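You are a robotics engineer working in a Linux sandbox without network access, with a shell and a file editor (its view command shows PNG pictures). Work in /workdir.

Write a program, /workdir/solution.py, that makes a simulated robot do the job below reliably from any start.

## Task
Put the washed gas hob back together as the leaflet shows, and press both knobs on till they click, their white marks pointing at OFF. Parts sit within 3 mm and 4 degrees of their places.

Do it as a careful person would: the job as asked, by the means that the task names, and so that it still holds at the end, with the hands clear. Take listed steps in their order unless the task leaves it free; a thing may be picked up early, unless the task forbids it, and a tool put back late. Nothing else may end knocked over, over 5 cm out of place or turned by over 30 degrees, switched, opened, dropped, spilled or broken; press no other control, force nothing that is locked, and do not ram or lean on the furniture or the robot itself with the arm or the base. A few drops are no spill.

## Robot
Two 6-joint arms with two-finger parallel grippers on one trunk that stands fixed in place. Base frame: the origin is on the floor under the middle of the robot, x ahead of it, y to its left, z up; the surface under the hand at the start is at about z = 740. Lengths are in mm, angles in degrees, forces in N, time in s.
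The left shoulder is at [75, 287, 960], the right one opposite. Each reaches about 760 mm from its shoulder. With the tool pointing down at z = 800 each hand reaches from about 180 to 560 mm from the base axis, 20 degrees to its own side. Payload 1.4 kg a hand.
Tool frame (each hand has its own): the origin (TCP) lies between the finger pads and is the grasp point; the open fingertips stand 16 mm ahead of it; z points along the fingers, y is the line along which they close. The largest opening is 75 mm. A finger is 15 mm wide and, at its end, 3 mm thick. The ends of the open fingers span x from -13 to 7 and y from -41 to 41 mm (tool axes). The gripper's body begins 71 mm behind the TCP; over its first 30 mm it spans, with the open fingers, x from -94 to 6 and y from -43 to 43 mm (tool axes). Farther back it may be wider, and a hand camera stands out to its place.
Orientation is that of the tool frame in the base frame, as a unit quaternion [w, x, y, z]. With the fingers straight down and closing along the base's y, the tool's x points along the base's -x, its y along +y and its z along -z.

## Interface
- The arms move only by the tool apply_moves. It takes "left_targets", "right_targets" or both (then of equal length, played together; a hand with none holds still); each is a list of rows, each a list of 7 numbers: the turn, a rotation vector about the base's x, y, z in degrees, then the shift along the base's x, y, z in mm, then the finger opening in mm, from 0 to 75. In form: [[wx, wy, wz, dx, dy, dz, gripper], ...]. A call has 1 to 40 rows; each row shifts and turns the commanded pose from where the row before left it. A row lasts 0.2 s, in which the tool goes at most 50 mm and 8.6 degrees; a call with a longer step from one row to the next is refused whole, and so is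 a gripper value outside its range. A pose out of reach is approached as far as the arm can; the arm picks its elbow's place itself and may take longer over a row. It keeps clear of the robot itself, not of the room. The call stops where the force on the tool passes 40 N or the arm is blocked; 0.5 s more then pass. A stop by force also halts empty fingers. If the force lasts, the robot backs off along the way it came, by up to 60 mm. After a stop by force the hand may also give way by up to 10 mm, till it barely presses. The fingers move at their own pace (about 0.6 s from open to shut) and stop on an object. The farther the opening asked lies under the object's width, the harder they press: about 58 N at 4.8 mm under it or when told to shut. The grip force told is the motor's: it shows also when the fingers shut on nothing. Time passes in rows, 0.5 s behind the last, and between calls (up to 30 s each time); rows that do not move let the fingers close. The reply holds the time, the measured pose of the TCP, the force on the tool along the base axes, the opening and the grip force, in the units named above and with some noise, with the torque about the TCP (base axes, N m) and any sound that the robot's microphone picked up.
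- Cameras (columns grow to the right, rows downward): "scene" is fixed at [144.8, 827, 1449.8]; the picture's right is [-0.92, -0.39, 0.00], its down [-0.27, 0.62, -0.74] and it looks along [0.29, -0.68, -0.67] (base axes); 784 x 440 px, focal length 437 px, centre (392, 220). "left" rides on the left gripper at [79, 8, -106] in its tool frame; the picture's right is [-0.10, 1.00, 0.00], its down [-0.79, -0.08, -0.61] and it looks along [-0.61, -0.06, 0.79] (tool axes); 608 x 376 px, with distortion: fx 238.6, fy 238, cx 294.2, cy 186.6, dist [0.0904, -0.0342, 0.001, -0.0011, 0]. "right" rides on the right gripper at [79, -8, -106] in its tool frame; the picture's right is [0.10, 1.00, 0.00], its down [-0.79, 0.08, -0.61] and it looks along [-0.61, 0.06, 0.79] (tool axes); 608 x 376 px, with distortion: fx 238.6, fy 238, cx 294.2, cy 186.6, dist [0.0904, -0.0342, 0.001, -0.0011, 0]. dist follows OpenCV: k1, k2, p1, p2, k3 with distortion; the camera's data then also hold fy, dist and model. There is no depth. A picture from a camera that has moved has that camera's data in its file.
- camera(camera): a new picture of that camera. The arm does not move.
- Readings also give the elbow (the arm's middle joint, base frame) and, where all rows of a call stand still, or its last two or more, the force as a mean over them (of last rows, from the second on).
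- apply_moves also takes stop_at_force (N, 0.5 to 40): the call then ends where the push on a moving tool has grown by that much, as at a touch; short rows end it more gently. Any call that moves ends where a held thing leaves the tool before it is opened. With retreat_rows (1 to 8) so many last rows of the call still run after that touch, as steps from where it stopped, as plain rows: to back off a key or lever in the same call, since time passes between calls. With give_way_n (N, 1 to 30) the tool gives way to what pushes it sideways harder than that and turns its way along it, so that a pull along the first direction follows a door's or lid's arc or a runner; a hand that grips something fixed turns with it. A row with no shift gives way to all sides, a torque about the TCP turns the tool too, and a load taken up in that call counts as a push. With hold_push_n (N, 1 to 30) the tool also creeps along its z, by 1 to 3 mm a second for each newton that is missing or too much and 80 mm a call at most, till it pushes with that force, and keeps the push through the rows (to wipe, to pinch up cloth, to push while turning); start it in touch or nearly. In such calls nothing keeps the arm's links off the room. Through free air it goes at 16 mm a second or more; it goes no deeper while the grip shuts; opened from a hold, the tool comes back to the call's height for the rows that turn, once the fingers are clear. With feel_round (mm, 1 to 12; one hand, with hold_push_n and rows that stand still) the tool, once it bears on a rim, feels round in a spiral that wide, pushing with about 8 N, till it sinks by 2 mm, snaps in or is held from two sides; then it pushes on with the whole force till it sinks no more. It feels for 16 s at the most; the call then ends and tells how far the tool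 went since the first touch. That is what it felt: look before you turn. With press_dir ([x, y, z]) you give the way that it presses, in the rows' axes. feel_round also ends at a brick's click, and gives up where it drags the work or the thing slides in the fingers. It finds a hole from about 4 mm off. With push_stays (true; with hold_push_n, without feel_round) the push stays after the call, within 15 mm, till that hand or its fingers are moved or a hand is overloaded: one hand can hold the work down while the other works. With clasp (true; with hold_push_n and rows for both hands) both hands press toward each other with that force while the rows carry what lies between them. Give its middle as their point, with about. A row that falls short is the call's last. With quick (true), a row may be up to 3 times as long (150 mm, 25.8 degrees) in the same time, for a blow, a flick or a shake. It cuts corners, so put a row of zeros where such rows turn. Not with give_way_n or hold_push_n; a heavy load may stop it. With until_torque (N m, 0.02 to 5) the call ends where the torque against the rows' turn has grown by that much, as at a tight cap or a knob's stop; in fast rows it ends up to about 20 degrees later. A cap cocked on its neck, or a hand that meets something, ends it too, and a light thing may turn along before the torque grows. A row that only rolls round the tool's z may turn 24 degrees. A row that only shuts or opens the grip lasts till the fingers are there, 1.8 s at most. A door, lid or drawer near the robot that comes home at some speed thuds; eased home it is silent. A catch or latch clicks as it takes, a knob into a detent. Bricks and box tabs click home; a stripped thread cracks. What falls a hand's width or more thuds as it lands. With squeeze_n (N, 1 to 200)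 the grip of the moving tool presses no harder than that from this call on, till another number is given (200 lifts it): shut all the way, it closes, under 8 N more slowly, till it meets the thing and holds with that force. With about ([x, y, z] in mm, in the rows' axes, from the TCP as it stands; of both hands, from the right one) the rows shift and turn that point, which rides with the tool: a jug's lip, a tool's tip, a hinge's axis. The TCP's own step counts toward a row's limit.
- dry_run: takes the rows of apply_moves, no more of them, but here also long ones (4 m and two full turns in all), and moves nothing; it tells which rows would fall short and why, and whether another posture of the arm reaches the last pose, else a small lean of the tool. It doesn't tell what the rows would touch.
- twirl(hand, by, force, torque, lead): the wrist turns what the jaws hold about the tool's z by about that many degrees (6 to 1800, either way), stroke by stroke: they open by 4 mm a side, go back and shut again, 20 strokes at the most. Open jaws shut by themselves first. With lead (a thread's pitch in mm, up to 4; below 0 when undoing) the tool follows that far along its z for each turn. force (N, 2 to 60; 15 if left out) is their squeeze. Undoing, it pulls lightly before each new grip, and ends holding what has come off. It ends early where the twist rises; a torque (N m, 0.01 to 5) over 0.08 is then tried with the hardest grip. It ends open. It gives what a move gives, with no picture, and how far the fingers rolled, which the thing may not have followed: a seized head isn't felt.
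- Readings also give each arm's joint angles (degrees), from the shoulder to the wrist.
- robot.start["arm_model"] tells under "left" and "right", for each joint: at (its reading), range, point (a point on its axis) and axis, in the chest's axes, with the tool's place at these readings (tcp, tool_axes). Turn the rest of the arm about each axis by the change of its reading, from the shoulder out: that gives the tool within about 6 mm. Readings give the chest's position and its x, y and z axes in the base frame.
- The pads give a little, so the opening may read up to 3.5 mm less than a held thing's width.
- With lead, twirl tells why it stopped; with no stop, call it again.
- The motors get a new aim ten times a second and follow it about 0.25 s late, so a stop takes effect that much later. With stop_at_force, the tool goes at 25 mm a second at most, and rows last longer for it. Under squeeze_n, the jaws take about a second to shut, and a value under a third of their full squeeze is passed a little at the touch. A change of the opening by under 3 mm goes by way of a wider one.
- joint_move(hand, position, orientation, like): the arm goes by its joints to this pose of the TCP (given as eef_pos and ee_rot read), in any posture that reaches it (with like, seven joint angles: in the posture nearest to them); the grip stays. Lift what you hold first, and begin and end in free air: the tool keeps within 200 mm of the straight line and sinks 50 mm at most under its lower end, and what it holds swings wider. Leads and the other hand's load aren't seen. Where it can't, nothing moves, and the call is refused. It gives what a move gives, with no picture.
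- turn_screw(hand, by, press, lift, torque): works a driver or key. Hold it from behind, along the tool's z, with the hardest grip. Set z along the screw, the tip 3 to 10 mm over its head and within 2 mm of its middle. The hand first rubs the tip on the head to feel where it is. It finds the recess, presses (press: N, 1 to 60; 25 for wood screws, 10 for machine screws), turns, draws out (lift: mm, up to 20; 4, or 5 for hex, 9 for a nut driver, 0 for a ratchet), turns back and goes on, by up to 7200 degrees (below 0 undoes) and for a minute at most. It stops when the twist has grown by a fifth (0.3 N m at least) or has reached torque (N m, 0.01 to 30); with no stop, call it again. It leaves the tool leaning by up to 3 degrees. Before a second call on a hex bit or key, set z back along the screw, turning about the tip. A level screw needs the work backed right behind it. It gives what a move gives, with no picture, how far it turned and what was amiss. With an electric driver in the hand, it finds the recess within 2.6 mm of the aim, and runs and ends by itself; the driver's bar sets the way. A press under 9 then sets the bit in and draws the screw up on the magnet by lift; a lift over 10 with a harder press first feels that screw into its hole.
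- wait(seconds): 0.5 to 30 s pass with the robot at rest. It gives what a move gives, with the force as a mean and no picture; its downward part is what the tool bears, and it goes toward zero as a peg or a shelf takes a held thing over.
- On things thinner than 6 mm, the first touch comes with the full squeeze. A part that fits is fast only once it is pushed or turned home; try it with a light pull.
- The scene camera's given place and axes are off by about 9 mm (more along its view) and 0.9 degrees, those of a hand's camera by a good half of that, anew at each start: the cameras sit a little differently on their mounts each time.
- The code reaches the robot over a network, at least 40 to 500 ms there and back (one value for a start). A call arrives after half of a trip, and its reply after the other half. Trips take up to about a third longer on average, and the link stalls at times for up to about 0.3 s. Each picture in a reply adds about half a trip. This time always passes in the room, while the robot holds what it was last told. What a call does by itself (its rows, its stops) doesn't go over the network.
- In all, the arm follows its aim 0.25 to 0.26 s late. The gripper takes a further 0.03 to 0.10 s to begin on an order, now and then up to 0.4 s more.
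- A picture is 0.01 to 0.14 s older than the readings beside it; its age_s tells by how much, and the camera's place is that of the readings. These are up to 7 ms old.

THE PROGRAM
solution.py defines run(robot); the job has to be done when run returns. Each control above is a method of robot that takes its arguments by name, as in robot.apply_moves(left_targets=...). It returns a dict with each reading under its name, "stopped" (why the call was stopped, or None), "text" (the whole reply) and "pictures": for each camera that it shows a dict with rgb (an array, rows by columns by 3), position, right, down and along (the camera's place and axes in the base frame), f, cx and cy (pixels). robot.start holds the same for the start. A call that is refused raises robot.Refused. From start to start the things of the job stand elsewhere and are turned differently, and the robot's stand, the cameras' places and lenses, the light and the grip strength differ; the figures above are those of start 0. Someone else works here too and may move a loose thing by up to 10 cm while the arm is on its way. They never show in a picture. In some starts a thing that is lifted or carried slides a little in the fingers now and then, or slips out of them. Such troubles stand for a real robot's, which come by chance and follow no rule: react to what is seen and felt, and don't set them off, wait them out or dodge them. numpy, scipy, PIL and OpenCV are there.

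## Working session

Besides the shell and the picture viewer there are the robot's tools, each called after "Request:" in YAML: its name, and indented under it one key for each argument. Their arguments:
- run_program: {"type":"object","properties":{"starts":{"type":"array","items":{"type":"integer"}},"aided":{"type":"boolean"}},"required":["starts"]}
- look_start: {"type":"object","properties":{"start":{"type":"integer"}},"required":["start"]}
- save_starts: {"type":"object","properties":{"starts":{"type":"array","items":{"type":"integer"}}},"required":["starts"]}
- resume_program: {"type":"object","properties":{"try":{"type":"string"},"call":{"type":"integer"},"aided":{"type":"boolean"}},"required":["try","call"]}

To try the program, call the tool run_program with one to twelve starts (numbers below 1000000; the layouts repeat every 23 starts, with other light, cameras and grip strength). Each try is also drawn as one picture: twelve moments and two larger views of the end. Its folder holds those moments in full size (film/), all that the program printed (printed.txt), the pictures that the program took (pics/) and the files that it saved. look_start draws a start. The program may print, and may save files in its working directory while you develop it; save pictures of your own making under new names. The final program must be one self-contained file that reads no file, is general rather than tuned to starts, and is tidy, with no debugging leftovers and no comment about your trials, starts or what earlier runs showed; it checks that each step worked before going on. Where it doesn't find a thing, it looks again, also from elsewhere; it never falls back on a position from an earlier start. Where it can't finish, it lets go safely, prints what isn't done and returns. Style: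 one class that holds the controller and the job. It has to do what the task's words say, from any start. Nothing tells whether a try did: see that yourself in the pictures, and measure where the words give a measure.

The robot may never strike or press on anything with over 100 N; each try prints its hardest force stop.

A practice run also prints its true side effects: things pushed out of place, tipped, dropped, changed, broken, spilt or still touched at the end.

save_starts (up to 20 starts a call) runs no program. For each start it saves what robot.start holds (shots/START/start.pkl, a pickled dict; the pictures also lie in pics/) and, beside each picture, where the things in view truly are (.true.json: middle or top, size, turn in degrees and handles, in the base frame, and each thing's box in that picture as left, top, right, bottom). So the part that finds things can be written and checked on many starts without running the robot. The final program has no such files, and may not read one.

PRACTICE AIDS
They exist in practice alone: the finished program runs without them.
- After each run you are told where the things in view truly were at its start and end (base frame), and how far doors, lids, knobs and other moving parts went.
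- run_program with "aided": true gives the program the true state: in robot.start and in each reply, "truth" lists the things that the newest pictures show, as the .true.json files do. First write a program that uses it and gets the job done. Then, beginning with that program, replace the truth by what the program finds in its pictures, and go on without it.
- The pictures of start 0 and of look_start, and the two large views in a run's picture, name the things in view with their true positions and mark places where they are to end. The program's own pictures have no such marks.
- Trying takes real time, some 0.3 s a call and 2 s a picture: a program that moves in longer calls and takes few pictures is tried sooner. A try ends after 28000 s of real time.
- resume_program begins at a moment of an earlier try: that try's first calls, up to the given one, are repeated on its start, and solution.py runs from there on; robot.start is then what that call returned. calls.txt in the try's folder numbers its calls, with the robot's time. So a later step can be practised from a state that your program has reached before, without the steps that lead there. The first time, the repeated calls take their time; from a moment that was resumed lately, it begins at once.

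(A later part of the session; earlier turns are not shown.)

```bash
cd /workdir/dev; sed -n 1,290p job.py
```

```text
from arm import *
from models import *
# ---------------------------------------------------------------- the controller and the job

BEARINGS = np.arange(0, 360, 10)
TILTS = (0, 10, 20, 27, 34, 40, 45, 50, 55, 60)
FREE_SIGHT = unit(np.array([0, -.36, 1]))       # a line of sight that the fingers leave free
ON_TABLE = spread((5, 5, 1.5), (.7, .7, 8))
STILL = np.radians([.04, .04, .05, .08, .1, .3])        # joint steps too small to bother with
RELAY_COST = 5.0

# What each arm looks at first: a point (outward, away, up from the hob's middle), distance, swing and tilt.
SURVEY = [(20, 0, 0, 270, -25, 25), (70, -20, 0, 230, 25, 35), (40, -40, 0, 260, 0, 10),
          (110, -200, -50, 310, 0, 5), (340, -180, -50, 310, 0, 5), (330, 50, -50, 310, -15, 15)]


class HobAssembly:
    """Puts the hob together. A step that goes wrong raises RuntimeError, and its part is tried anew."""

    def __init__(self, robot):
        self.robot = robot
        self.arms = [self.new_arm("left", 1), self.new_arm("right", -1)]
        self.hob = None         # the hob's pose; all other poses are measured against it
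        self.front = None       # the same, turned so that its y points away from the robot
        self.parts = []
        self.spots = []         # places on the table where a part has lain

    def new_arm(self, name, side):
        arm = SimpleNamespace(name=name, side=side, shoulder=np.array([60.0, 300 * side, 960]), opening=75, load=None,
                              calibration=EXPECTED.copy(), doubt=np.diag(DOUBT ** 2), sightings=0,
                              play=np.zeros(6), slack=np.zeros(6), parked=False)
        arm.q = arm.aim = self.joints_in(self.robot.start, arm)
        arm.width = self.robot.start[name + "_gripper_width"]
        arm.last_look = forward(arm.shoulder, arm.q)
        arm.mount = inv(arm.last_look) @ camera_pose(self.robot.start["pictures"][name])
        return arm

    # ------------------------------------------------------------ moving

    @staticmethod
    def joints_in(reply, arm):
        """The arm's joint angles in a reply, sharpened by the finer reading of the tool's position."""
        a = reply[arm.name + "_joint angles"]
        q = np.radians([-arm.side * a[0], a[1], a[3], a[4], arm.side * (a[5] - 90), arm.side * a[6]])
        miss = apply(inv(forward(arm.shoulder, q)), reply[arm.name + "_eef_pos"])
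        return q + np.linalg.pinv(jacobian(lambda angles: forward(0, angles), q)[:3], .1) @ miss

    @staticmethod
    def note_joints(arm, q):
        arm.play, arm.q = np.clip(arm.play + (q - arm.q) / PLAY_WIDTH, -1, 1), q

    def tool(self, arm):
        return true_tool(arm, arm.q, arm.calibration)

    def send(self, arm, rows, **options):
        """Plays rows of turns and shifts on one arm and takes in the readings."""
        rows = [[*map(float, row), float(arm.opening)] for row in rows]
        reply = self.robot.apply_moves(**{arm.name + "_targets": rows}, **options)
        self.note_joints(arm, self.joints_in(reply, arm))
        arm.width, arm.parked = reply[arm.name + "_gripper_width"], False
        trouble = reply["stopped"] or next((key for key in reply if "hand out of reach" in key), None)
        if trouble or options:
            arm.aim, arm.slack = arm.q, np.zeros(6)
        if trouble and not options:
            raise RuntimeError(f"the {arm.name} arm was stopped: {trouble}")
        return reply

    def set_fingers(self, arm, opening):
        arm.opening = opening
        self.send(arm, np.zeros((2, 6)))

    def drive(self, arm, waypoints, pace=24):
        """Moves by the joints through the waypoints. Each joint is aimed ahead by its friction and its play."""
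        aims, slack = [arm.aim], arm.slack
        for i, goal in enumerate(waypoints):
            step = goal - arm.q
            sense = np.sign(step) * (np.abs(step) > STILL)
            step = np.abs(sense) * (step - arm.calibration[PLAY] * (sense - arm.play))
            taut = np.where(sense == 0, slack, sense * FRICTION_LAG)
            start, slack, end = aims[-1] + taut - slack, taut, arm.q + step
            way = [forward(0, start + share * step) for share in np.linspace(0, 1, 7)]
            count = int(6 * max(max(np.linalg.norm(d[:3]) / pace, np.linalg.norm(d[3:]) / np.radians(pace / 5.5))
                                for d in map(offset, way, way[1:]))) + 1
            aims += [start + step * (1 - np.cos(np.pi * k / count)) / 2 for k in range(1, count + 1)]
            if i < len(waypoints) - 1:
                self.note_joints(arm, end)
        poses = [forward(0, aim) for aim in aims + aims[-1:]]
        rows = [[*np.degrees(rotvec(b[:3, :3] @ a[:3, :3].T)), *(b - a)[:3, 3]] for a, b in zip(poses, poses[1:])]
        for first in range(0, len(rows), 40):
            self.send(arm, rows[first:first + 40])
        arm.aim, arm.slack = aims[-1], np.clip(slack + end - arm.q, -FRICTION_LAG, FRICTION_LAG)

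    def settle(self, arm, goal, within, tries=3):
        """Brings the tool straight to a pose nearby, to within so many millimetres if the friction allows it."""
        for _ in range(tries):
            self.drive(arm, [self.reachable(arm, goal)], pace=8)
            if np.linalg.norm(offset(self.tool(arm), goal)[:3]) < within:
                break

    def reachable(self, arm, tool):
        """Joint angles for this pose, or for one drawn back toward the shoulder as far as the arm needs."""
        back = unit((arm.shoulder - tool[:3, 3]) * [1, 1, 0])
        for distance in range(0, 400, 4):
            q = joints_for(arm, pose(back * distance) @ tool)
            if q[2] > JOINT_LOW[2] + np.radians(6):
                break
        return np.clip(q, JOINT_LOW + np.radians(3), JOINT_HIGH - np.radians(3))

    def travel(self, arm, goal):
        """Goes up, across and down to a pose, no higher than needed to keep clear of everything."""
        for other in self.arms:
            if other is not arm and not other.parked and self.hob is not None:
                self.park(other)
        self.cross(arm, goal)

    def cross(self, arm, goal):
        start, ways = self.tool(arm), []
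        for height in np.arange(min(start[2, 3], goal[2, 3]), max(start[2, 3], goal[2, 3], 1000) + 1, 12):
            a, b = (self.reachable(arm, lifted(p, max(height - p[2, 3], 0))) for p in (start, goal))
            tools = [true_tool(arm, a + share * (b - a), arm.calibration) for share in np.linspace(0, 1, 25)]
            ways.append((self.clearance(arm, tools, max(arm.width, arm.opening)).min(), a, b))
            if ways[-1][0] > 18:
                break
        _, a, b = max(ways, key=lambda way: way[0])
        self.drive(arm, [a, b, self.reachable(arm, goal)], pace=24 if arm.load is None else 18)

    def park(self, arm):
        middle = 0 if self.hob is None else self.hob[1, 3] / 2
        self.cross(arm, pose((290, middle + 350 * arm.side, 1010), facing(0, 15)))
        arm.parked = True

    def clearance(self, arm, tools, opening, gripped=None):
        """For each pose of the tool, the gap between the hand with its load and all else but the part to be gripped."""
        tools, balls = np.array(tools), hand_balls(arm, opening)
        if self.hob is None:
            return np.full(len(tools), np.inf)
        if arm.load is not None:
            points = apply(arm.grip, arm.load.kind.model.points[::5])
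            balls = np.vstack([balls, np.c_[points, np.zeros(len(points))]])
        p = np.einsum("nij,kj->nki", tools[:, :3, :3], balls[:, :3]) + tools[:, None, :3, 3]
        x, y, z = np.moveaxis(apply(inv(self.front), p), -1, 0)
        if gripped is not None:
            z[:, :12] += 14     # fingertips are meant to come close to what the part lies on
        other = self.arms[arm is self.arms[0]]
        things = [apply(self.hob, HOB.points[HOB.points[:, 2] > 8]), apply(self.tool(other), HAND_BODY.points)]
        things += [apply(part.place, part.kind.model.points) for part in self.parts
                   if part is not gripped and part is not arm.load]
        outside = np.maximum([np.abs(x) - HOB_HALF[0], np.abs(y) - HOB_HALF[1], z], 0)
        leaflet = np.maximum(.87 * (HOB_HALF[1] - y) + .5 * (z + PLATE_HEIGHT), np.abs(x) - 270)
        trunk = np.hypot(p[..., 0], p[..., 1]) - 110
        gaps = np.min([z + PLATE_HEIGHT, np.linalg.norm(outside, axis=0), leaflet, trunk, 600 - np.abs(x),
                       cKDTree(np.vstack(things)).query(p, distance_upper_bound=80)[0]], axis=0)
        return (gaps - balls[:, 3]).min(1)

    def strain(self, arm, tools, opening, gripped=None):
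        """What speaks against each of these poses: joints near their limits and things near the hand."""
        q = np.array([joints_for(arm, lifted(tool, 15)) for tool in tools])
        room, gap = room_in_joints(q), np.zeros(len(q))
        if (room > 8).any():
            gap[room > 8] = self.clearance(arm, np.array(tools)[room > 8], opening, gripped)
        cost = (np.maximum(30 - room, 0) / 12) ** 2 + (np.maximum(16 - gap, 0) / 6) ** 2
        return np.where(gap > 1, cost + (q[:, 4] / .8) ** 2 + (q[:, 5] / 1.5) ** 2 + (q[:, 0] / 1.5) ** 2, np.inf)

    # ------------------------------------------------------------ seeing

    def look(self, arm):
        """Takes a picture with the hand's camera and calibrates the arm on what it shows of the hob."""
        picture = self.robot.camera(camera=arm.name)["pictures"][arm.name]
        view, tool = develop(picture), camera_pose(picture) @ inv(arm.mount)
        view.arm, view.q = arm, inverse(arm.shoulder, tool)
        moved = offset(arm.last_look, tool)
        fade = np.ones(len(DOUBT))
        fade[LOCAL] = .85 * np.exp(-np.linalg.norm(moved[:3]) / 80 - np.linalg.norm(moved[3:]) / .3)
        arm.calibration, arm.last_look = arm.calibration * fade, tool
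        arm.doubt = arm.doubt * np.outer(fade, fade) + np.diag(DOUBT ** 2 * (1 - fade ** 2))
        self.place_camera(view)
        if arm.sightings < 6 and arm.width > 70:
            self.calibrate_on_fingers(view)
        self.calibrate_on_hob(view)
        return view

    @staticmethod
    def camera_at(view, x):
        return true_tool(view.arm, view.q, x) @ nudged(view.arm.mount, x[MOUNT])

    def place_camera(self, view):
        arm = view.arm
        view.camera, view.tool = self.camera_at(view, arm.calibration), inv(nudged(arm.mount, arm.calibration[MOUNT]))
        view.hand = [(fingers(round(arm.width * 2) / 2), view.tool), (HAND_BODY, view.tool)]

    def scenery(self, view, but=None, hob=True):
        """The known things in a picture, with their poses in the camera."""
        arm, things = view.arm, list(view.hand)
        if hob:
            things.append((HOB, inv(view.camera) @ self.hob))
        for part in self.parts:
            if part is not but:
                things.append((part.kind.model, view.tool @ arm.grip if part is arm.load else inv(view.camera) @ part.place))
        return things

    @staticmethod
    def expectation(arm, place_of):
        """A pose that depends on the calibration, and the information matrix of that forecast."""
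        rates = jacobian(place_of, arm.calibration)
        return place_of(arm.calibration), np.linalg.inv(rates @ arm.doubt @ rates.T)

    def learn(self, view, place_of, found, trust=1.0):
        """A Kalman update of the arm's calibration by a pose found in the picture."""
        arm, x, info = view.arm, view.arm.calibration, found.info * trust
        for _ in range(2):
            rates = jacobian(place_of, x)
            spreads = rates @ arm.doubt @ rates.T
            miss = offset(place_of(x), found.place) + rates @ (x - arm.calibration)
            x = arm.calibration + arm.doubt @ rates.T @ np.linalg.solve(spreads, miss)
        doubt = arm.doubt - arm.doubt @ rates.T @ np.linalg.solve(np.eye(6) + info @ spreads, info) @ rates @ arm.doubt
        arm.calibration, arm.doubt = x, (doubt + doubt.T) / 2
        self.place_camera(view)

    def calibrate_on_fingers(self, view):
        def tool_in_camera(x):
            return inv(nudged(view.arm.mount, x[MOUNT]))
        place, prior = self.expectation(view.arm, tool_in_camera)
        reaches = (16, 10, 6, 4, 3, 2) if view.arm.sightings < 2 else (6, 4, 3, 2)
        found = fit(view, view.hand[0][0], place, prior, view.hand[1:], reaches)
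        if found.share > .5:
            self.learn(view, tool_in_camera, found, trust=.3)

    def calibrate_on_hob(self, view):
        def hob_in_camera(x):
            return inv(self.camera_at(view, x)) @ self.hob
        arm, others = view.arm, self.scenery(view, hob=False)
        if self.hob is None and not self.discover_hob(view):
            return
        place, prior = self.expectation(arm, hob_in_camera)
        found = fit(view, HOB, place, prior, others, (4, 3, 2, 2) if arm.sightings > 5 else (9, 6, 4, 3, 2, 2))
        if found.share < .8 and arm.sightings < 6:
            tries = [fit(view, HOB, place, prior, others, start=guess) for guess in hob_guesses(view, view.camera, others)
                     if np.linalg.norm(offset(place, guess)[3:]) < .5]
            found = max([found, *tries], key=lambda f: f.share * min(f.count, 150))
        view.hob = found
        if (found.share > .55 and found.count > 25) if arm.sightings > 3 else (found.share > .77 and found.count > 200):
            self.learn(view, hob_in_camera, found)
            arm.sightings += 1

    def discover_hob(self, view):
        tries = [fit(view, HOB, guess, spread(20, 6), view.hand) for guess in hob_guesses(view, view.camera, view.hand)]
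        tries = [found for found in tries if found.share > .77 and found.count > 200]
        if tries:
            seen = view.camera @ max(tries, key=lambda found: found.share).place
            self.hob = pose((*seen[:2, 3], TABLE + PLATE_HEIGHT), yaw=yaw_of(seen))
            self.front = self.hob @ pose(yaw=0 if self.hob[0, 1] > 0 else 180)
        return bool(tries)

    def look_at(self, arm, point, distance=300, swing=0, tilt=12):
        """Takes a picture of a point from a pose that suits the arm, swung round the point by about so many degrees."""
        outward = np.degrees(np.arctan2(*(point - arm.shoulder)[1::-1]))
        choices = np.array([(a, t) for a in range(-50, 51, 10) for t in range(-16, 57, 8)])
        tools = [pose(point, facing(outward + a, t)) @ pose(-apply(arm.mount, FREE_SIGHT * distance)) for a, t in choices]
        costs = self.strain(arm, tools, 120) / 3 + (((choices - [swing, tilt]) / [14, 10]) ** 2).sum(1)
        if np.isinf(costs.min()):
            return None
        arm.opening = 75
        self.travel(arm, tools[costs.argmin()])
        return self.look(arm)

    def survey(self):
        """Lets each arm find the hob and learn its own errors on it from several sides, and then finds the parts."""
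        for arm in self.arms:
            self.park(arm)
        views = []
        for arm in self.arms:
            self.sight_hob(arm)
            for i, (x, y, z, distance, swing, tilt) in enumerate(SURVEY):
                view = self.look_at(arm, apply(self.front, (x * -arm.side, y, z)), distance, swing * arm.side, tilt)
                if i < 3 and arm is self.arms[0]:
                    self.anchor(arm)
                elif i >= 3 and view:
                    views.append(view)
        self.collect(views, KINDS)

    def sight_hob(self, arm):
        for x, y in ((560, 50), (660, 30), (460, 50), (560, -60), (560, 150), (660, -60), (460, -60)):
            point = np.array([x, y * arm.side, TABLE + PLATE_HEIGHT])
            if self.hob is None:
                self.look_at(arm, point - [40, 0, 0], 380, 15 * arm.side, 20)
            else:
                self.look_at(arm, point + (self.hob[:3, 3] - [560, 0, point[2]]), 330, 15 * arm.side, 20)
            if arm.sightings:
                return
        raise RuntimeError("the hob is not to be seen")
```

```bash
cd /workdir/dev; sed -n 290,545p job.py
```

```text
        raise RuntimeError("the hob is not to be seen")

    def anchor(self, arm):
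        """Shifts and turns the hob's assumed pose, so that this arm's shoulder comes to stand where it is meant to."""
        base = arm.calibration[BASE]
        change = pose(arm.shoulder) @ inv(pose(arm.shoulder + [*base[:2], 0], yaw=np.degrees(base[5])))
        self.hob, self.front = change @ self.hob, change @ self.front
        base[:] = offset(pose(arm.shoulder), change @ nudged(pose(arm.shoulder), base))

    def examine(self, view, kind, place, others, prior=ON_TABLE):
        """Fits a part near this pose in the camera; the result's quality is 0 where it can't be that part."""
        found = fit(view, kind.model, place, prior, others, (5, 3, 2, 2))
        whole = len(visible_edges(view, kind.model, found.place, ()).points)
        found.quality = 0.0
        if found.count >= 20 and (kind.model is SUPPORT or colour_fits(view, kind, found.place, others)):
            found.quality = found.share * min(found.seen / whole / .7, 1)
        return found

    def sight(self, view, slope, kind, place, span, others):
        """Looks for a part within span of this pose in the camera, turned in any way."""
        turns = {0: [0], 90: range(-40, 50, 10), 360: range(0, 360, 45)}[kind.period]
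        score, place = max((scan(view, slope, kind.model, place @ pose(yaw=turn), span) for turn in turns),
                           key=lambda result: result[0])
        if score < .25:
            return SimpleNamespace(place=place, quality=0.0)
        if kind.period == 360:
            place = max((scan(view, slope, kind.model, place @ pose(yaw=turn), 6) for turn in range(0, 360, 12)),
                        key=lambda result: result[0])[1]
        return self.examine(view, kind, place, others)

    def sightings(self, view, kind, level):
        """All places on a level plane where the picture seems to show a part of this kind."""
        others = self.scenery(view, hob=level == TABLE)
        slope, eye = slopes(view, others, kind.brass), view.camera[:3, 3]
        uv = np.array([(u, v) for u in range(44, view.grey.shape[1], 87) for v in range(40, view.grey.shape[0] - 80, 70)])
        for ray in np.c_[unbend(view, uv), np.ones(len(uv))] @ view.camera[:3, :3].T:
            at = eye + ray * (eye[2] - level) / max(-ray[2], .01)
            distance = np.linalg.norm(at - eye)
            if distance < 460:
                found = self.sight(view, slope, kind, inv(view.camera) @ pose(at), .16 * distance ** 2 / (eye[2] - level), others)
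                place = view.camera @ found.place
                x, y = apply(inv(self.front), place[:3, 3])[:2]
                on_hob = (np.abs([x, y]) < HOB_HALF).all()
                if found.quality > .5 and abs(x) < 580 and y < (280 if abs(x) > 200 else 125) and on_hob == (level > TABLE):
                    yield SimpleNamespace(kind=kind, place=place, seat=None,
                                          quality=found.quality - np.linalg.norm(found.place[:3, 3]) / 3000)

    def collect(self, views, kinds, levels=(TABLE,)):
        """Adds the parts that these pictures show and that aren't known yet."""
        seen = [part for view in views for kind in kinds if self.missing(kind) for level in levels
                for part in self.sightings(view, kind, level)]
        for part in sorted(seen, key=lambda part: -part.quality):
            if self.missing(part.kind) and self.is_free(part.kind, part.place, share=.7):
                self.parts.append(part)

    def missing(self, kind):
        return len(kind.seats) - sum(part.kind is kind for part in self.parts)

    def is_free(self, kind, place, but=None, share=1.0):
        return all(np.linalg.norm((part.place - place)[:2, 3]) > share * (min(part.kind.radius, 75) + min(kind.radius, 75))
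                   for part in self.parts if part is not but and part.seat is None)

    def search(self, kind, near=None):
        """Looks for a missing part: first round its last place, then everywhere from several sides."""
        points = [] if near is None else [(near, 0), (near, 30), (near, -30)]
        points += [(apply(self.front, (x * side, y, z)), swing * side)
                   for swing in (0, 25) for side in (1, -1) for x, y, z, *_ in SURVEY[2:]]
        for point, swing in points:
            view = self.look_at(min(self.arms, key=lambda arm: np.linalg.norm(arm.shoulder - point)), point, 300, swing)
            if view:
                self.collect([view], [kind], (TABLE, TABLE + PLATE_HEIGHT))
            if not self.missing(kind):
                return
        raise RuntimeError(f"a {kind.name} is not to be found")

    def track(self, view, part, span=10):
        """Measures a lying part anew. One that has gone is forgotten, so that it is searched for."""
        others, place = self.scenery(view, but=part), inv(view.camera) @ part.place
        found = self.examine(view, part.kind, place, others)
        if found.quality < .6:
            again = self.sight(view, slopes(view, view.hand, part.kind.brass), part.kind, place, span, others)
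            found = max(found, again, key=lambda f: f.quality)
        if found.quality < .35:
            self.parts = [other for other in self.parts if other is not part]
            self.lost_at = part.place[:3, 3]
            raise RuntimeError(f"the {part.kind.name} is not where it was")
        part.place = view.camera @ found.place

    def track_load(self, view):
        """Measures how the held part sits in the fingers."""
        arm, part = view.arm, view.arm.load
        others = self.scenery(view, but=part)
        found = self.examine(view, part.kind, view.tool @ arm.grip, others, spread(.7, 1))
        if found.quality < .55:
            again = self.examine(view, part.kind, view.tool @ arm.grip, others, spread(4, 8))
            found = max(found, again, key=lambda f: f.quality)
        if found.quality > .3:
            arm.grip = inv(view.tool) @ found.place
        return found

    # ------------------------------------------------------------ planning

    def grasp_costs(self, part, place, any_bearing=False):
        """The strain of each grasp of the part at this place, by arm, grip, tilt and bearing."""
        kind = part.kind
        costs = np.full((2, len(kind.grips), len(TILTS), len(BEARINGS)), np.inf)
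        for a, arm in enumerate(self.arms):
            outward = np.degrees(np.arctan2(*(place[:3, 3] - arm.shoulder)[1::-1]))
            usable = np.abs(wrap(yaw_of(place) + BEARINGS - outward)) < 110
            if kind.period == 90 and not any_bearing:
                usable &= BEARINGS % 90 == 0
            for g, grip in enumerate(kind.grips):
                tools = [grasp_pose(kind, place[:3, 3], yaw_of(place) + bearing, tilt, grip)
                         for tilt in TILTS for bearing in BEARINGS[usable]]
                costs[a, g][:, usable] = self.strain(arm, tools, kind.opening, part).reshape(len(TILTS), -1)
        return costs + ((np.array(TILTS)[:, None] - 12) / 35) ** 2

    def plan(self, part, seat):
        """Chooses the grasp and the part's next pose: its seat, or a spot from which it can be gripped better."""
        kind, count = part.kind, len(BEARINGS)
        turned = (np.arange(count)[:, None] + np.arange(count)) % count

        def carries(start, end):
            return start[..., None] + end[..., turned]      # by arm, grip, tilt, bearing and turn

        still_to_turn = np.where(BEARINGS % (kind.period or 10) == 0, 0, np.inf)
        here, there = self.grasp_costs(part, part.place), self.grasp_costs(part, seat)
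        options = [(carries(here, there) + still_to_turn, seat)]
        if options[0][0].min() > RELAY_COST + 2:
            spots = [place for radius, place in self.spots if radius > kind.radius - 15] + [part.place]
            spots += [self.hob @ pose((0, SPINDLES[0][1], 0))] * int(kind.radius < 35)
            for spot in spots:
                if self.is_free(kind, spot, but=part, share=1.2) or spot is part.place:
                    spot = pose(spot[:3, 3])
                    between = self.grasp_costs(part, spot, any_bearing=True)
                    onward = (carries(between, there).min((0, 1, 2, 3)) + still_to_turn[turned]).min(1)
                    options.append((carries(here, between) + onward + RELAY_COST, spot))
        costs, site = min(options, key=lambda option: option[0].min())
        if np.isinf(costs.min()):
            raise RuntimeError(f"no grasp brings the {kind.name} to its place")
        a, g, t, b, turn = np.unravel_index(costs.argmin(), costs.shape)
        return SimpleNamespace(arm=self.arms[a], grip=kind.grips[g], tilt=TILTS[t], bearing=BEARINGS[b], cost=costs.min(),
                               target=site @ pose(yaw=BEARINGS[turn]), final=site is seat)

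    # ------------------------------------------------------------ handling

    def pick(self, part, plan):
        arm, kind, planned = plan.arm, part.kind, part.place

        def grasp(height=0.0):
            return lifted(grasp_pose(kind, part.place[:3, 3], yaw_of(part.place) + plan.bearing, plan.tilt, plan.grip), height)

        over = kind.height - kind.tip
        arm.opening = kind.opening
        self.travel(arm, grasp(over + 28))
        self.track(self.look(arm), part, span=25)
        if np.linalg.norm(offset(planned, part.place)[:3]) > 20 or abs(wrap(yaw_of(part.place) - yaw_of(planned))) > 12:
            raise RuntimeError(f"the {kind.name} lies elsewhere than planned")
        self.settle(arm, grasp(over + 8), 2)
        self.settle(arm, grasp(), 1.5, tries=2)
        for _ in range(3):
            self.track(self.look(arm), part)
            if np.abs((self.tool(arm) - grasp())[:3, 3] / [2, 2, 1.3]).max() < 1:
                break
            self.settle(arm, grasp(), 1, tries=2)
        self.set_fingers(arm, 0)
        if not -4.5 < arm.width - kind.width < 3:
            raise RuntimeError(f"the fingers closed to {arm.width} mm on the {kind.name}")
        arm.load, arm.grip = part, inv(self.tool(arm)) @ part.place
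        arm.grip[1, 3] = (inv(grasp()) @ part.place)[1, 3]
        self.spots.append((kind.radius, part.place))
        self.drive(arm, [self.reachable(arm, lifted(self.tool(arm), 25))], pace=8)

    def holding(self, arm, target, height):
        """The tool's pose that puts the held part so high over its target."""
        return lifted(target, height) @ inv(arm.grip)

    def miss(self, arm, target):
        """How far the held part is from its target: sideways, and above it."""
        d = (self.tool(arm) @ arm.grip - target)[:3, 3]
        return np.hypot(*d[:2]), d[2]

    def line_up(self, arm, target, height):
        """Brings the held part over its target, looking at both after each correction."""
        for step in range(6):
            self.track_load(self.look(arm))
            sideways, above = self.miss(arm, target)
            if sideways < .6 + .1 * step and above < height + 3:
                return
            self.settle(arm, self.holding(arm, target, height + 5 * (sideways > 3)), .6)

    def put(self, part, plan):
        arm, kind, target = plan.arm, part.kind, plan.target
        engage = kind.engage if plan.final else 3
        self.travel(arm, self.holding(arm, target, engage + 20))
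        for attempt in range(3):
            self.line_up(arm, target, engage + 3)
            self.settle(arm, self.holding(arm, target, -1), 1.5, tries=2)
            self.track_load(self.look(arm))
            if self.miss(arm, target)[1] < 2.5:
                break
            self.settle(arm, self.holding(arm, target, engage + 5), 2)
        self.release(arm)

    def release(self, arm):
        part = arm.load
        part.place, arm.load = self.tool(arm) @ arm.grip, None
        self.set_fingers(arm, min(part.kind.width + 14, 75))
        self.drive(arm, [self.reachable(arm, lifted(self.tool(arm), part.kind.height - part.kind.tip + 25))], pace=8)

    def is_seated(self, arm, part, target):
        view = self.look(arm)
        found = self.examine(view, part.kind, inv(view.camera) @ target, self.scenery(view, but=part), spread(2, 3))
        part.place = view.camera @ found.place
        d = offset(target, part.place)
        return found.quality > .4 and np.linalg.norm(d[:3]) < 2.5 and np.degrees(np.linalg.norm(d[3:])) < 3.5

    # ------------------------------------------------------------ the job

    def install(self, kind, index):
        seat = self.hob @ kind.seats[index]
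        for attempt in range(4):
            try:
                if self.missing(kind):
                    self.search(kind, self.lost_at)
                loose = [part for part in self.parts if part.kind is kind and part.seat is None]
                part = max(loose, key=lambda part: apply(inv(self.hob), part.place[:3, 3])[0] * kind.seats[index][0, 3])
                plan = self.plan(part, seat)
                self.pick(part, plan)
                self.put(part, plan)
                if plan.final:
                    self.is_seated(plan.arm, part, plan.target)
                    part.seat = index
                    return
            except RuntimeError as trouble:
                print(trouble)
                for arm in self.arms:
                    if arm.load is not None:
                        self.release(arm)
                    elif arm.opening == 0:
                        self.set_fingers(arm, kind.opening)

    def run(self):
        self.lost_at = None
        self.survey()
        for kind in KINDS:
            for index in range(len(kind.seats)):
                self.install(kind, index)
        for arm in self.arms:
            self.park(arm)


def run(robot):
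    HobAssembly(robot).run()
```

View /workdir/start0/pics/000_scene.png

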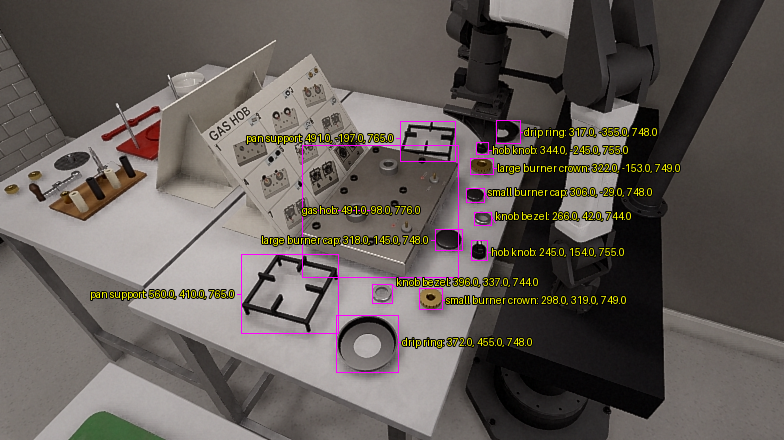

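```bash
cd /workdir/runs/009_start3; ls; grep -v "^.* look\|found" log.txt | cut -c1-210 | sed -n 18,130p
```

```text
calls.txt
film
film.png
log.txt
pics
printed.txt
solution.py
v
31 62 collect 35.0s missing []
31 62 INSTALL drip ring 0
31 62 PLAN drip ring left grip (0, 54.5) tilt 10 az 20 -> -5 cost 0.3 final [524.5  99.  791. ] 0.3s
32 96   cross right [ 290.  -345.2 1010. ] err [-0.6  3.1 -0.6]
33 100   cross left [412.5 412.8 801.1] err [-0.2  0.  -1.8]
34 100   examine drip ring q 0.75 share 0.75 n 233 [-0.0 0.6 0.4 | 0.0 -0.1 3.3]
35 102   settle [ 2.7  0.9 17.7] [-0.5 -0.4 -0.4]
36 104   settle [-0.5 -0.4 19.1] [-1.4 -0.2  0.4]
37 104   examine drip ring q 0.74 share 0.74 n 221 [-0.2 -0.6 0.3 | 0.3 -0.3 -1.3]
39 106   settle [-2.3 -0.1  0.1] [-1.6  0.  -0. ] [-1.4  0.3  0.1]
40 106   examine drip ring q 0.76 share 0.76 n 223 [0.1 0.6 -0.0 | 0.0 -0.1 -0.0]
41 108   fingers 0 5.5 moved [ 2.3 -0.5  0.5]
43 115   cross left [527.2 153.7 852.1] err [-0.4 52.7 14.4]
44 115   examine drip ring q 0.14 share 0.14 n 34 [-0.4 0.3 -0.1 | -0.2 -0.3 -0.0]
44 115   examine drip ring q 0.24 share 0.24 n 61 [-0.6 1.3 -0.4 | -0.8 -3.9 -0.2]
44 115   miss [-23.0 52.3 44.5 | 8.6 4.2 2.1] F [-3.9 11.   3.6]
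46 121   REPLY ['stops so far: 1', 'stopped in row 8 (left hand): the arm was blocked; the commanded pose is now the measured one']
47 122   REPLY ['stops so far: 1']
47 122   fingers 17 16.8 moved [  4.3 -12.2  -2.7]
48 124   REPLY ['stops so far: 1']
48 124 PLAN drip ring left grip (0, 54.5) tilt 10 az 5 -> -5 cost 0.3 final [524.5  99.  791. ] 0.3s
49 128   REPLY ['stops so far: 1']
49 128   cross left [527.4 222.5 884. ] err [-1.8 -2.1 -5.4]
50 128   examine drip ring q 0.13 share 0.13 n 45 [0.8 -0.4 0.4 | -0.0 -0.2 0.0]
51 131   REPLY ['stops so far: 1']
51 131   cross left [476.9 186.1 991.3] err [ 2.9 -1.7  2.1]
52 131 collect 0.3s missing []
52 131 PLAN drip ring left grip (0, 54.5) tilt 10 az -10 -> -5 cost 0.3 final [524.5  99.  791. ] 0.3s
53 135   REPLY ['stops so far: 1']
53 135   cross left [540.6 236.8 852.2] err [ 2.1 -6.2  7. ]
54 135   examine drip ring q 0.75 share 0.75 n 263 [-0.2 0.8 -0.2 | -0.0 -0.0 -0.0]
55 138   REPLY ['stops so far: 1']
56 139   REPLY ['stops so far: 1']
57 140   REPLY ['stops so far: 1']
57 140   settle [ 1.4 -9.  27.8] [-6.4  0.4 -9.5] [-1.8  0.2 -1. ] [ 1.7  0.4 -0.1]
58 141   REPLY ['stops so far: 1']
59 143   REPLY ['stops so far: 1']
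59 143   settle [ 1.7  0.4 19.4] [1.6 0.2 3. ] [ 0.5 -0.  -0.2]
60 143   examine drip ring q 0.69 share 0.69 n 217 [0.1 -0.7 -0.4 | -0.0 -0.1 0.0]
61 144   REPLY ['stops so far: 1']
61 144   fingers 0 4.7 moved [-1.  -3.6  4.9]
62 146   REPLY ['stops so far: 1']
63 149   REPLY ['stops so far: 1']
63 149   cross left [527.5 154.3 856.4] err [ 2.9  2.6 -4.2]
64 149   examine drip ring q 0.14 share 0.14 n 37 [0.2 -0.2 0.1 | 0.0 0.5 -0.0]
64 149   examine drip ring q 0.18 share 0.18 n 45 [1.8 -0.8 -1.6 | -0.6 0.1 -0.1]
64 149   miss [4.1 4.3 34.1 | 1.0 -1.1 0.1] F [0.  0.9 0.7]
65 150   REPLY ['stops so far: 1']
66 152   REPLY ['stops so far: 1']
67 153   REPLY ['stops so far: 1']
67 153   settle [3.2 4.1 8.2] [-1.7 -2.7 -6.1] [-1.6 -1.2 -6. ] [0.5 2.8 4.3]
68 153   examine drip ring q 0.18 share 0.18 n 49 [0.2 -0.1 -0.0 | 0.1 0.6 -0.0]
68 153   examine drip ring q 0.24 share 0.24 n 59 [0.9 0.6 -0.9 | -0.4 2.5 -0.0]
68 153   miss [0.5 1.2 30.3 | 0.7 -0.2 0.2] F [-3.8  1.4 -1. ]
69 154   REPLY ['stops so far: 1']
70 156   REPLY ['stops so far: 1']
71 157   REPLY ['stops so far: 1']
71 157   settle [0.2 0.9 9.1] [0.3 0.8 7.7] [ 0.  -3.4 -0.6] [-1.3 -2.3 -2. ]
72 157   examine drip ring q 0.13 share 0.13 n 34 [0.2 0.4 0.1 | -0.2 0.2 0.0]
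72 157   examine drip ring q 0.24 share 0.24 n 59 [1.0 0.5 0.4 | -3.9 1.1 0.0]
72 157   miss [-1.9 -3.4 20.7 | -0.9 0.5 0.1] F [ 2.9 -2.7 -0.1]
73 159   REPLY ['stops so far: 1']
74 160   REPLY ['stops so far: 1']
75 161   REPLY ['stops so far: 1']
75 161   settle [-1.6 -3.1 -7.2] [-1.1 -2.1 -2.6] [ 0.2 -1.8 -1.1] [ 0.3 -1.8 -0.7]
76 161   examine drip ring q 0.17 share 0.17 n 50 [0.4 0.1 0.0 | 0.1 0.6 0.0]
76 161   examine drip ring q 0.22 share 0.22 n 56 [1.0 0.7 -0.3 | -0.2 1.5 0.0]
76 161   miss [0.4 -1.8 26.6 | -0.3 -0.0 0.1] F [ 0.5 -2.9 -0.9]
77 163   REPLY ['stops so far: 1']
78 164   REPLY ['stops so far: 1']
79 165   REPLY ['stops so far: 1']
79 165   settle [ 0.4 -1.6  4.4] [ 0.2 -1.9  3.1] [-0.4 -1.4  2.7] [-0.5 -1.3  2.5]
80 165   examine drip ring q 0.14 share 0.14 n 49 [0.1 0.1 -0.2 | 0.4 0.7 -0.0]
80 165   examine drip ring q 0.25 share 0.25 n 61 [0.9 1.1 0.1 | 0.8 1.8 0.0]
80 165   miss [-0.5 -2.7 25.8 | -0.6 -0.2 0.2] F [-5.4 -1.5  0.9]
81 167   REPLY ['stops so far: 1']
82 168   REPLY ['stops so far: 1']
83 169   REPLY ['stops so far: 1']
83 169   settle [-0.6 -2.5  3.3] [-0.2 -2.5  2.9] [ 0.3 -2.6  2.8] [ 0.4 -2.3  2.6]
84 169   examine drip ring q 0.14 share 0.14 n 47 [0.0 0.1 -0.2 | 0.3 0.5 0.0]
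84 169   examine drip ring q 0.24 share 0.24 n 60 [0.8 0.9 0.2 | 0.2 2.0 -0.0]
84 169   miss [-0.2 -2.8 25.5 | -0.6 0.0 0.0] F [-2.7 -3.5  3.5]
85 170   REPLY ['stops so far: 1']
86 172   REPLY ['stops so far: 1']
87 173   REPLY ['stops so far: 1']
87 173   settle [ 0.  -2.5  2.9] [-0.1 -2.3  2.3] [ 0.3 -1.7  1.1] [ 0.2 -1.5  1. ]
88 174   REPLY ['stops so far: 1']
89 175   REPLY ['stops so far: 1']
89 175   settle [ 0.2 -1.5 24. ] [-0.2 -1.3  3. ] [-0.4 -1.3  2.7]
90 175   examine drip ring q 0.19 share 0.19 n 39 [-0.1 0.5 -0.1 | -0.5 -0.4 0.0]
90 175   examine drip ring q 0.23 share 0.23 n 67 [-0.7 0.8 0.6 | 4.8 0.0 -0.0]
90 175   miss [-0.4 -2.2 3.2 | -0.6 -0.0 0.1] F [-5.6 -3.2  5.9]
91 177   REPLY ['stops so far: 1']
92 179   REPLY ['stops so far: 1']
93 180   REPLY ['stops so far: 1']
93 180   settle [ -0.3  -1.9 -21.4] [ -1.2  -1.7 -10.9] [-0.7 -0.9 -8.9] [-0.4 -1.1 -2.9]
94 180   examine drip ring q 0.19 share 0.19 n 47 [0.4 0.8 -0.1 | 0.1 0.3 0.0]
94 180   examine drip ring q 0.26 share 0.26 n 59 [1.3 0.8 -0.4 | 0.2 0.6 -0.0]
94 180   miss [-0.2 -0.3 20.4 | 0.3 0.3 0.1] F [ 3.7 -7.  -1.7]
95 182   REPLY ['stops so far: 1']
96 183   REPLY ['stops so far: 1']
96 183   settle [-0.2 -0.4 21.6] [-0.4 -0.5  9.4] [-0.6 -0.4  7.2]
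97 183   examine drip ring q 0.15 share 0.15 n 36 [-0.2 0.4 -0.3 | -0.5 0.1 -0.0]
97 183   examine drip ring q 0.23 share 0.24 n 54 [1.0 0.4 -0.3 | -0.8 1.4 -0.0]
97 183   miss [-0.2 -0.3 6.5 | -0.6 0.1 0.3] F [-3.2 -4.6  4.7]
98 185   REPLY ['stops so far: 1']
99 187   REPLY ['stops so far: 1']
100 188   REPLY ['stops so far: 1']
100 188   settle [ -0.4  -0.  -18.1] [-0.5 -0.3 -9.1] [-0.3 -0.3 -7. ] [-0.7 -0.5 -5.5]
101 188   examine drip ring q 0.15 share 0.15 n 37 [0.2 0.3 -0.0 | -0.1 0.4 -0.0]
101 188   examine drip ring q 0.22 share 0.22 n 50 [0.5 0.6 -1.1 | -2.8 2.6 0.0]
101 188   miss [-0.6 0.2 17.6 | 0.8 0.2 0.1] F [-2.6 -7.  -3.3]
102 189   REPLY ['stops so far: 1']
```

```bash
cd /workdir/runs/009_start3; grep -v "^.* look\|found\|REPLY \['stops so far: [0-9]*'\]$" log.txt | cut -c1-210 | sed -n 105,230p; tail -3 log.txt
```

```text
117 212   examine drip ring q 0.67 share 0.67 n 158 [-0.5 0.5 0.4 | 0.2 0.2 -0.0]
120 216   settle [ 0.   0.9 18.6] [-2.1 -0.3 -3. ] [-2.3 -0.5 -3.1] [-0.4  0.5 -1.1]
122 218   settle [-0.4  0.5 18.4] [1.3 0.2 1.7] [0.1 0.4 0.5]
123 218   examine drip ring q 0.60 share 0.60 n 132 [0.3 -0.2 0.5 | 0.1 0.1 -0.1]
124 220   fingers 0 5.5 moved [-0.4 -1.   0.1]
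126 228   cross right [473.9 -43.1 851.5] err [-0.4  0.1  0. ]
127 228   examine drip ring q 0.14 share 0.14 n 45 [0.1 0.7 -0.4 | -0.5 -0.1 0.0]
127 228   examine drip ring q 0.20 share 0.20 n 52 [0.0 1.5 -0.9 | -1.2 0.2 0.0]
127 228   miss [0.8 1.8 37.2 | 1.0 -0.2 0.4] F [-3.8 -2.3 -1.4]
130 232   settle [-1.1  1.2 16.2] [ 2.2 -3.3  2.8] [ 1.6 -2.9 -1.8] [ 1.4 -2.9  0.3]
131 232   examine drip ring q 0.17 share 0.17 n 46 [0.2 0.6 -0.0 | -0.9 0.1 0.0]
131 232   examine drip ring q 0.23 share 0.23 n 59 [0.0 1.7 0.1 | -1.7 0.6 0.0]
131 232   miss [-2.4 -3.7 22.6 | -0.7 0.5 -0.2] F [-3.1 -4.2 -1.7]
134 236   settle [ 1.7 -3.7 -5.2] [ 1.2 -3.4 -3.8] [ 1.1 -3.1 -0.6] [ 1.  -2.6 -0.7]
135 236   examine drip ring q 0.15 share 0.15 n 40 [0.1 0.5 0.0 | -0.7 0.1 -0.0]
135 236   examine drip ring q 0.21 share 0.21 n 56 [-0.8 1.4 0.9 | -2.5 3.2 -0.1]
135 236   miss [-2.2 -3.3 26.5 | -0.5 0.5 -0.1] F [-2.1 -5.1 -2.5]
138 240   settle [ 1.4 -3.4 -1.1] [ 1.5 -3.2 -0.7] [ 0.9 -3.3 -1.1] [ 0.9 -3.  -0.7]
139 240   examine drip ring q 0.14 share 0.14 n 38 [0.0 0.5 -0.1 | -0.7 0.2 -0.0]
139 240   examine drip ring q 0.20 share 0.20 n 55 [-0.6 1.5 0.1 | -1.8 2.3 -0.0]
139 240   miss [-2.3 -3.3 26.8 | -0.6 0.2 0.0] F [-2.6 -7.9 -2.8]
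142 244   settle [ 1.3 -3.6 -0.8] [ 1.5 -3.1 -0.4] [ 1.8 -2.7  0.4] [ 1.7 -2.4  0.1]
143 244   examine drip ring q 0.13 share 0.13 n 34 [-0.0 0.3 -0.2 | -0.4 0.2 -0.0]
143 244   examine drip ring q 0.21 share 0.21 n 57 [-0.4 1.4 -0.3 | -1.8 2.0 0.0]
143 244   miss [-1.7 -3.5 27.2 | -0.6 0.0 -0.2] F [ 4.  -3.5 -0.9]
146 248   settle [ 1.8 -3.1 -0.4] [ 1.5 -2.7 -0.4] [ 1.6 -2.4 -0.3] [ 1.3 -2.1  0.3]
147 248   examine drip ring q 0.13 share 0.13 n 35 [-0.1 0.2 -0.2 | -0.1 0.4 -0.0]
147 248   examine drip ring q 0.22 share 0.22 n 59 [-0.8 1.4 0.4 | -2.4 3.8 -0.2]
147 248   miss [-1.4 -2.9 27.2 | -0.5 0.3 -0.1] F [ 4.6 -7.9 -2.3]
150 252   settle [ 1.6 -2.6 -0.3] [ 1.6 -2.4 -0.2] [ 1.6 -2.   0.1] [ 1.4 -2.  -0.1]
152 255   settle [ 1.4 -2.  27.9] [ 0.9 -1.1 13.4] [ 0.8 -0.3  8.1]
153 255   examine drip ring q 0.13 share 0.14 n 44 [-0.3 0.7 -0.3 | -0.6 -0.5 -0.0]
153 255   examine drip ring q 0.17 share 0.17 n 50 [-0.2 1.2 0.6 | -0.2 -1.3 -0.0]
153 255   miss [0.8 -1.7 8.2 | -0.7 -0.3 0.1] F [ 5.7 -5.8  6.3]
156 260   settle [  1.5  -0.3 -16.4] [ 0.1  1.4 -6.3] [-0.3  0.8 -4.2] [ 0.2  0.7 -1.3]
157 260   examine drip ring q 0.12 share 0.12 n 37 [0.1 0.6 -0.2 | -0.7 -0.1 -0.0]
157 260   examine drip ring q 0.20 share 0.20 n 54 [0.1 1.3 -0.7 | -1.8 0.7 -0.0]
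157 260   miss [1.1 1.2 22.4 | 0.6 -0.4 0.1] F [-1.2 -9.6 -3.4]
160 263   settle [-0.3  1.3  1.1] [0.3 0.8 1. ] [ 1.5 -0.7  0.1] [ 1.  -0.6 -0.8]
161 263   examine drip ring q 0.15 share 0.15 n 45 [-0.0 0.5 -0.0 | -1.0 0.2 0.0]
161 263   examine drip ring q 0.25 share 0.25 n 62 [0.1 1.3 -0.4 | -2.0 0.8 -0.0]
161 263   miss [0.1 -1.0 21.8 | -0.4 0.0 -0.0] F [ 9.1 -6.   1.5]
164 267   settle [ 0.8 -0.4 -0.7] [ 0.2 -0.1 -0.9] [-1.1  1.8 -1.5] [-0.8  1.4 -0.8]
165 267   examine drip ring q 0.14 share 0.14 n 38 [0.2 0.7 -0.2 | -0.6 -0.1 0.0]
165 267   examine drip ring q 0.21 share 0.21 n 51 [0.4 1.3 -0.7 | -1.3 0.2 -0.1]
165 267   miss [1.0 1.8 20.9 | 0.4 -0.2 0.3] F [-2.2 -9.5  0.1]
168 271   settle [-1.   1.5 -0.7] [-0.5  1.5 -0.2] [-0.3  1.6  0.2] [-0.5  1.4  0. ]
169 271   examine drip ring q 0.14 share 0.14 n 39 [0.2 0.7 -0.2 | -0.6 -0.1 -0.0]
169 271   examine drip ring q 0.21 share 0.21 n 52 [0.9 1.1 -0.8 | -1.9 -0.4 0.0]
169 271   miss [1.2 1.5 21.6 | 0.4 -0.3 0.2] F [ 8.  -2.7 -0.2]
172 275   settle [-0.6  1.5  0.1] [-0.9  1.2 -0.9] [-1.   1.1 -0.9] [-0.7  0.8 -0.9]
173 275   examine drip ring q 0.14 share 0.14 n 40 [0.2 0.6 -0.1 | -0.8 -0.1 0.0]
173 275   examine drip ring q 0.23 share 0.23 n 56 [0.1 1.7 -0.1 | -1.2 0.8 -0.0]
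173 275   miss [0.4 1.3 20.8 | 0.4 -0.1 0.1] F [-0.8 -7.6 -1.1]
176 279   settle [-0.8  0.9 -0.8] [-0.7  0.7 -0.7] [-0.4  0.9  0.3] [-0.7  0.8  1.2]
177 279   examine drip ring q 0.13 share 0.13 n 38 [0.1 0.5 -0.1 | -0.8 -0.0 -0.0]
177 279   examine drip ring q 0.21 share 0.21 n 53 [-0.1 1.4 0.1 | -2.0 1.1 -0.0]
177 279   miss [0.4 1.2 22.9 | 0.3 -0.1 0.0] F [-1.3 -6.6 -2.3]
180 283   settle [-0.7  0.9  1.2] [ 1.7 -2.  -1.6] [ 1.3 -1.5 -0.9] [ 1.1 -1.5 -0.9]
182 286   settle [ 1.1 -1.5 22.1] [ 0.7 -0.9 15.3] [ 0.5 -0.5 11.2]
183 286   examine drip ring q 0.19 share 0.19 n 53 [-0.4 0.8 -0.5 | -0.2 -0.6 0.0]
183 286   examine drip ring q 0.18 share 0.18 n 51 [-0.7 1.1 -0.0 | 0.1 -0.5 -0.0]
183 286   miss [-0.2 -1.8 11.6 | -0.8 0.1 0.0] F [ 0.9 -2.3  7.2]
186 290   settle [  1.2  -1.  -13.2] [-0.1  1.3 -8.3] [ 0.1  0.7 -5.1] [ 0.5  0.3 -3.7]
187 290   examine drip ring q 0.16 share 0.16 n 43 [0.3 0.7 -0.1 | -0.4 -0.2 0.0]
187 290   examine drip ring q 0.22 share 0.22 n 53 [0.7 1.4 -0.2 | -0.5 -0.1 -0.0]
187 290   miss [0.7 0.3 19.6 | 0.6 -0.1 0.1] F [-0.3 -7.9 -2. ]
190 294   settle [ 0.3  0.5 -1.8] [ 0.9 -0.5 -1.6] [ 1.6 -1.4 -2.1] [ 1.1 -1.3 -2.3]
191 294   examine drip ring q 0.17 share 0.17 n 47 [0.2 0.7 -0.1 | -0.6 -0.3 0.0]
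191 294   examine drip ring q 0.22 share 0.22 n 57 [0.2 1.5 0.5 | -0.1 -0.1 -0.0]
191 294   miss [-0.2 -1.8 20.1 | -0.5 0.0 0.2] F [ 9.1 -3.9 -2.4]
194 298   settle [ 1.  -1.2 -2.3] [ 0.4 -1.3 -3. ] [ 0.4 -1.3 -2.8] [ 0.4 -1.2 -2.6]
195 298   examine drip ring q 0.16 share 0.16 n 45 [0.3 0.7 -0.1 | -0.5 -0.2 0.0]
195 298   examine drip ring q 0.20 share 0.20 n 51 [0.5 1.3 0.2 | -0.5 -0.5 -0.0]
195 298   miss [-0.6 -1.2 19.8 | -0.4 0.2 0.2] F [ 2.3 -8.7 -2.7]
198 302   settle [ 0.4 -1.2 -2.6] [ 0.3 -1.2 -2.1] [ 1.1 -0.6 -1. ] [ 0.8 -0.6 -0.7]
199 302   examine drip ring q 0.17 share 0.17 n 44 [0.3 0.8 -0.1 | -0.4 -0.5 -0.0]
199 302   examine drip ring q 0.21 share 0.21 n 55 [1.1 1.0 -0.4 | -1.4 -1.4 -0.1]
199 302   miss [0.1 -1.1 21.7 | -0.4 0.1 0.1] F [11.5 -3.1 -2.2]
202 306   settle [ 0.7 -0.5 -0.7] [ 0.1 -0.4 -0.8] [-1.1  1.6  0.2] [-1.   1.5 -0.2]
203 306   examine drip ring q 0.13 share 0.13 n 39 [0.2 0.5 -0.0 | -0.7 -0.3 -0.0]
203 306   examine drip ring q 0.22 share 0.22 n 55 [0.7 1.3 0.0 | -1.4 -0.5 -0.0]
203 306   miss [1.0 1.9 21.4 | 0.4 -0.2 0.3] F [ 4.4 -5.4 -0.5]
206 310   settle [-1.1  1.6 -0.2] [-0.9  1.6 -0.2] [-0.8  1.6 -0.2] [-1.   1.4 -0.1]
207 310   examine drip ring q 0.13 share 0.13 n 38 [0.1 0.5 -0.0 | -0.7 -0.3 -0.0]
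207 310   examine drip ring q 0.21 share 0.21 n 50 [0.4 1.6 0.1 | -1.2 0.1 -0.0]
207 310   miss [0.7 1.8 21.4 | 0.4 -0.2 0.1] F [ 2.2 -5.  -2.5]
210 314   settle [-1.   1.4 -0.1] [-1.1  1.2  2.6] [-0.3  1.5  2.6] [-0.2  1.5 -1.3]
212 316   settle [-0.2  1.5 21.7] [ 0.9 -0.7 13.8] [-0.1 -0.2  8.9]
213 316   examine drip ring q 0.16 share 0.16 n 44 [-0.1 0.6 -0.1 | -0.4 -0.4 -0.0]
213 316   examine drip ring q 0.14 share 0.14 n 48 [0.0 1.2 0.5 | 0.3 -0.9 -0.0]
213 316   miss [-0.4 -1.6 9.5 | -1.2 -0.1 -0.3] F [ 2.1 -4.7  6.4]
216 321   settle [  0.9  -0.9 -15.6] [-0.2  1.1 -7.3] [-0.3  0.8 -5.1] [ 0.2 -0.1 -1.9]
217 322   fingers 17 17.2 moved [-17.3  20.3   1.1]
219 324   examine drip ring q 0.65 share 0.65 n 222 [0.3 0.8 -0.5 | -0.2 -0.1 0.0]
219 324 SEATED drip ring True [0.3 0.8 -0.5 | -0.2 -0.1 0.0]
219 324 INSTALL large burner crown 0
219 324 PLAN large burner crown left grip (0, 0) tilt 27 az -70 -> -75 cost 2.4 final [524.5  99.  801. ] 0.2s
220 330   cross right [ 290.  -345.2 1010. ] err [2.4 1.1 3.1]
222 341   cross left [ 255.5 -245.7  804.6] err [23.2 -6.8 -8.8]
223 341   examine large burner crown q 0.73 share 0.73 n 84 [-0.8 -1.8 2.5 | -0.6 -0.1 0.2]
226 346   settle [23.6 -5.   8.8] [ 3.5  5.2 -5.4] [ 1.9 -5.2 13.3] [ 0.3 -2.1  3.1]
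228 348   settle [ 0.3 -2.1 26.1] [-0.7  1.7 -1.6] [ 0.7 -2.4 -0.6]
229 348   examine large burner crown q 0.83 share 0.83 n 97 [-0.7 0.5 -0.2 | -0.1 -0.2 -0.0]
231 351   settle [ 1.4 -2.9 -0.4] [ 1.3 -3.1 -1.7] [ 0.8 -1.7 -1.2]
232 351   examine large burner crown q 0.81 share 0.81 n 91 [0.0 -0.7 1.3 | -0.2 -0.1 0.0]
234 354   settle [ 0.8 -1.  -2.5] [-1.3  4.9 -2.9] [ 0.4 -0.5  3. ]
235 354   examine large burner crown q 0.85 share 0.85 n 96 [-0.4 0.4 -0.9 | 0.1 0.0 -0.0]
237 356   settle [ 0.8 -0.9  4. ] [ 1.  -0.4  1.3] [ 0.1 -0.7  1.5]
238 358   fingers 0 56.9 moved [-0.   0.2 -0.2]
240 367   cross left [523.4 103.4 852.7] err [-7.2 -4.4 -1.5]
241 367   examine large burner crown q 0.77 share 0.77 n 78 [0.2 -0.2 0.7 | -0.2 -0.1 0.0]
241 367   miss [-8.1 -4.2 26.8 | 3.4 2.8 -0.3] F [ 3.4 -2.2 -1.9]
244 372   settle [-7.4 -4.9 10.1] [-5.1  1.2  2.8] [-1.   0.4  8.5] [-0.4  0.7  1. ]
245 372   examine large burner crown q 0.79 share 0.79 n 80 [-0.0 0.1 0.1 | -0.3 0.1 -0.0]
245 372   miss [0.2 1.8 18.6 | -0.6 0.0 0.3] F [-3.8  1.1  0.3]
248 376   settle [0.4 1.9 6.5] [1.6 0.7 5.9] [1.6 0.6 5.5] [ 2.2 -1.1  4.3]
249 376   examine large burner crown q 0.74 share 0.74 n 73 [0.0 -0.0 -0.2 | 0.9 0.5 0.0]
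249 376   miss [3.0 -0.7 16.4 | 0.7 -0.2 0.2] F [1.8 1.3 5.4]
252 380   settle [ 2.8 -1.2 -0.5] [ 3.2 -0.3  0.6] [2.7 0.2 0.7] [ 2.2 -0.1  0.1]
253 380   examine large burner crown q 0.77 share 0.77 n 78 [-0.0 0.1 -0.1 | 0.5 0.2 -0.0]
253 380   miss [2.8 0.5 17.0 | 0.5 -0.5 0.0] F [-3.4  1.7  3.3]
256 383   settle [2.6 0.1 5.1] [ 2.1 -3.6  3.2] [ 2.1 -3.1  3.2] [ 2.1 -2.8  3. ]
257 383   examine large burner crown q 0.77 share 0.77 n 78 [-0.1 -0.0 -0.1 | 0.8 0.4 -0.0]
257 383   miss [2.3 -2.7 15.4 | -0.1 -0.1 -0.4] F [ 1.1 -0.2  7.6]
260 387   settle [ 2.1 -2.8 -1.6] [ 2.5 -0.4 -0.1] [ 2.8  1.2 -0.1] [ 2.3  0.5 -0.5]
400 562 END real 510s
400 562 left [-0.02, 0.66, 0.05, 2.38, -0.06, 0.6, 0.0, 0.19, 0.13, -0.08, -0.36, 0.0, -0.13, 0.0, -0.04, -0.04, -0.06, -0.06] [ 0.6 -1.8 -4.1] [-0.3 -1.2  0.1] [-6.2 -4.4  0.5] -3.8766603674187614
400 562 right [0.23, 0.02, 0.4, 2.76, -0.9, -0.03, 0.0, 0.46, -0.05, 0.08, -0.08, 0.0, -0.26, -0.01, -0.02, -0.02, 0.04, -0.07] [ 2.3 -0.1 -5. ] [ 0.1 -1.1 -0.1] [-0.7  0.1  5.7] -5.90332514619692
```

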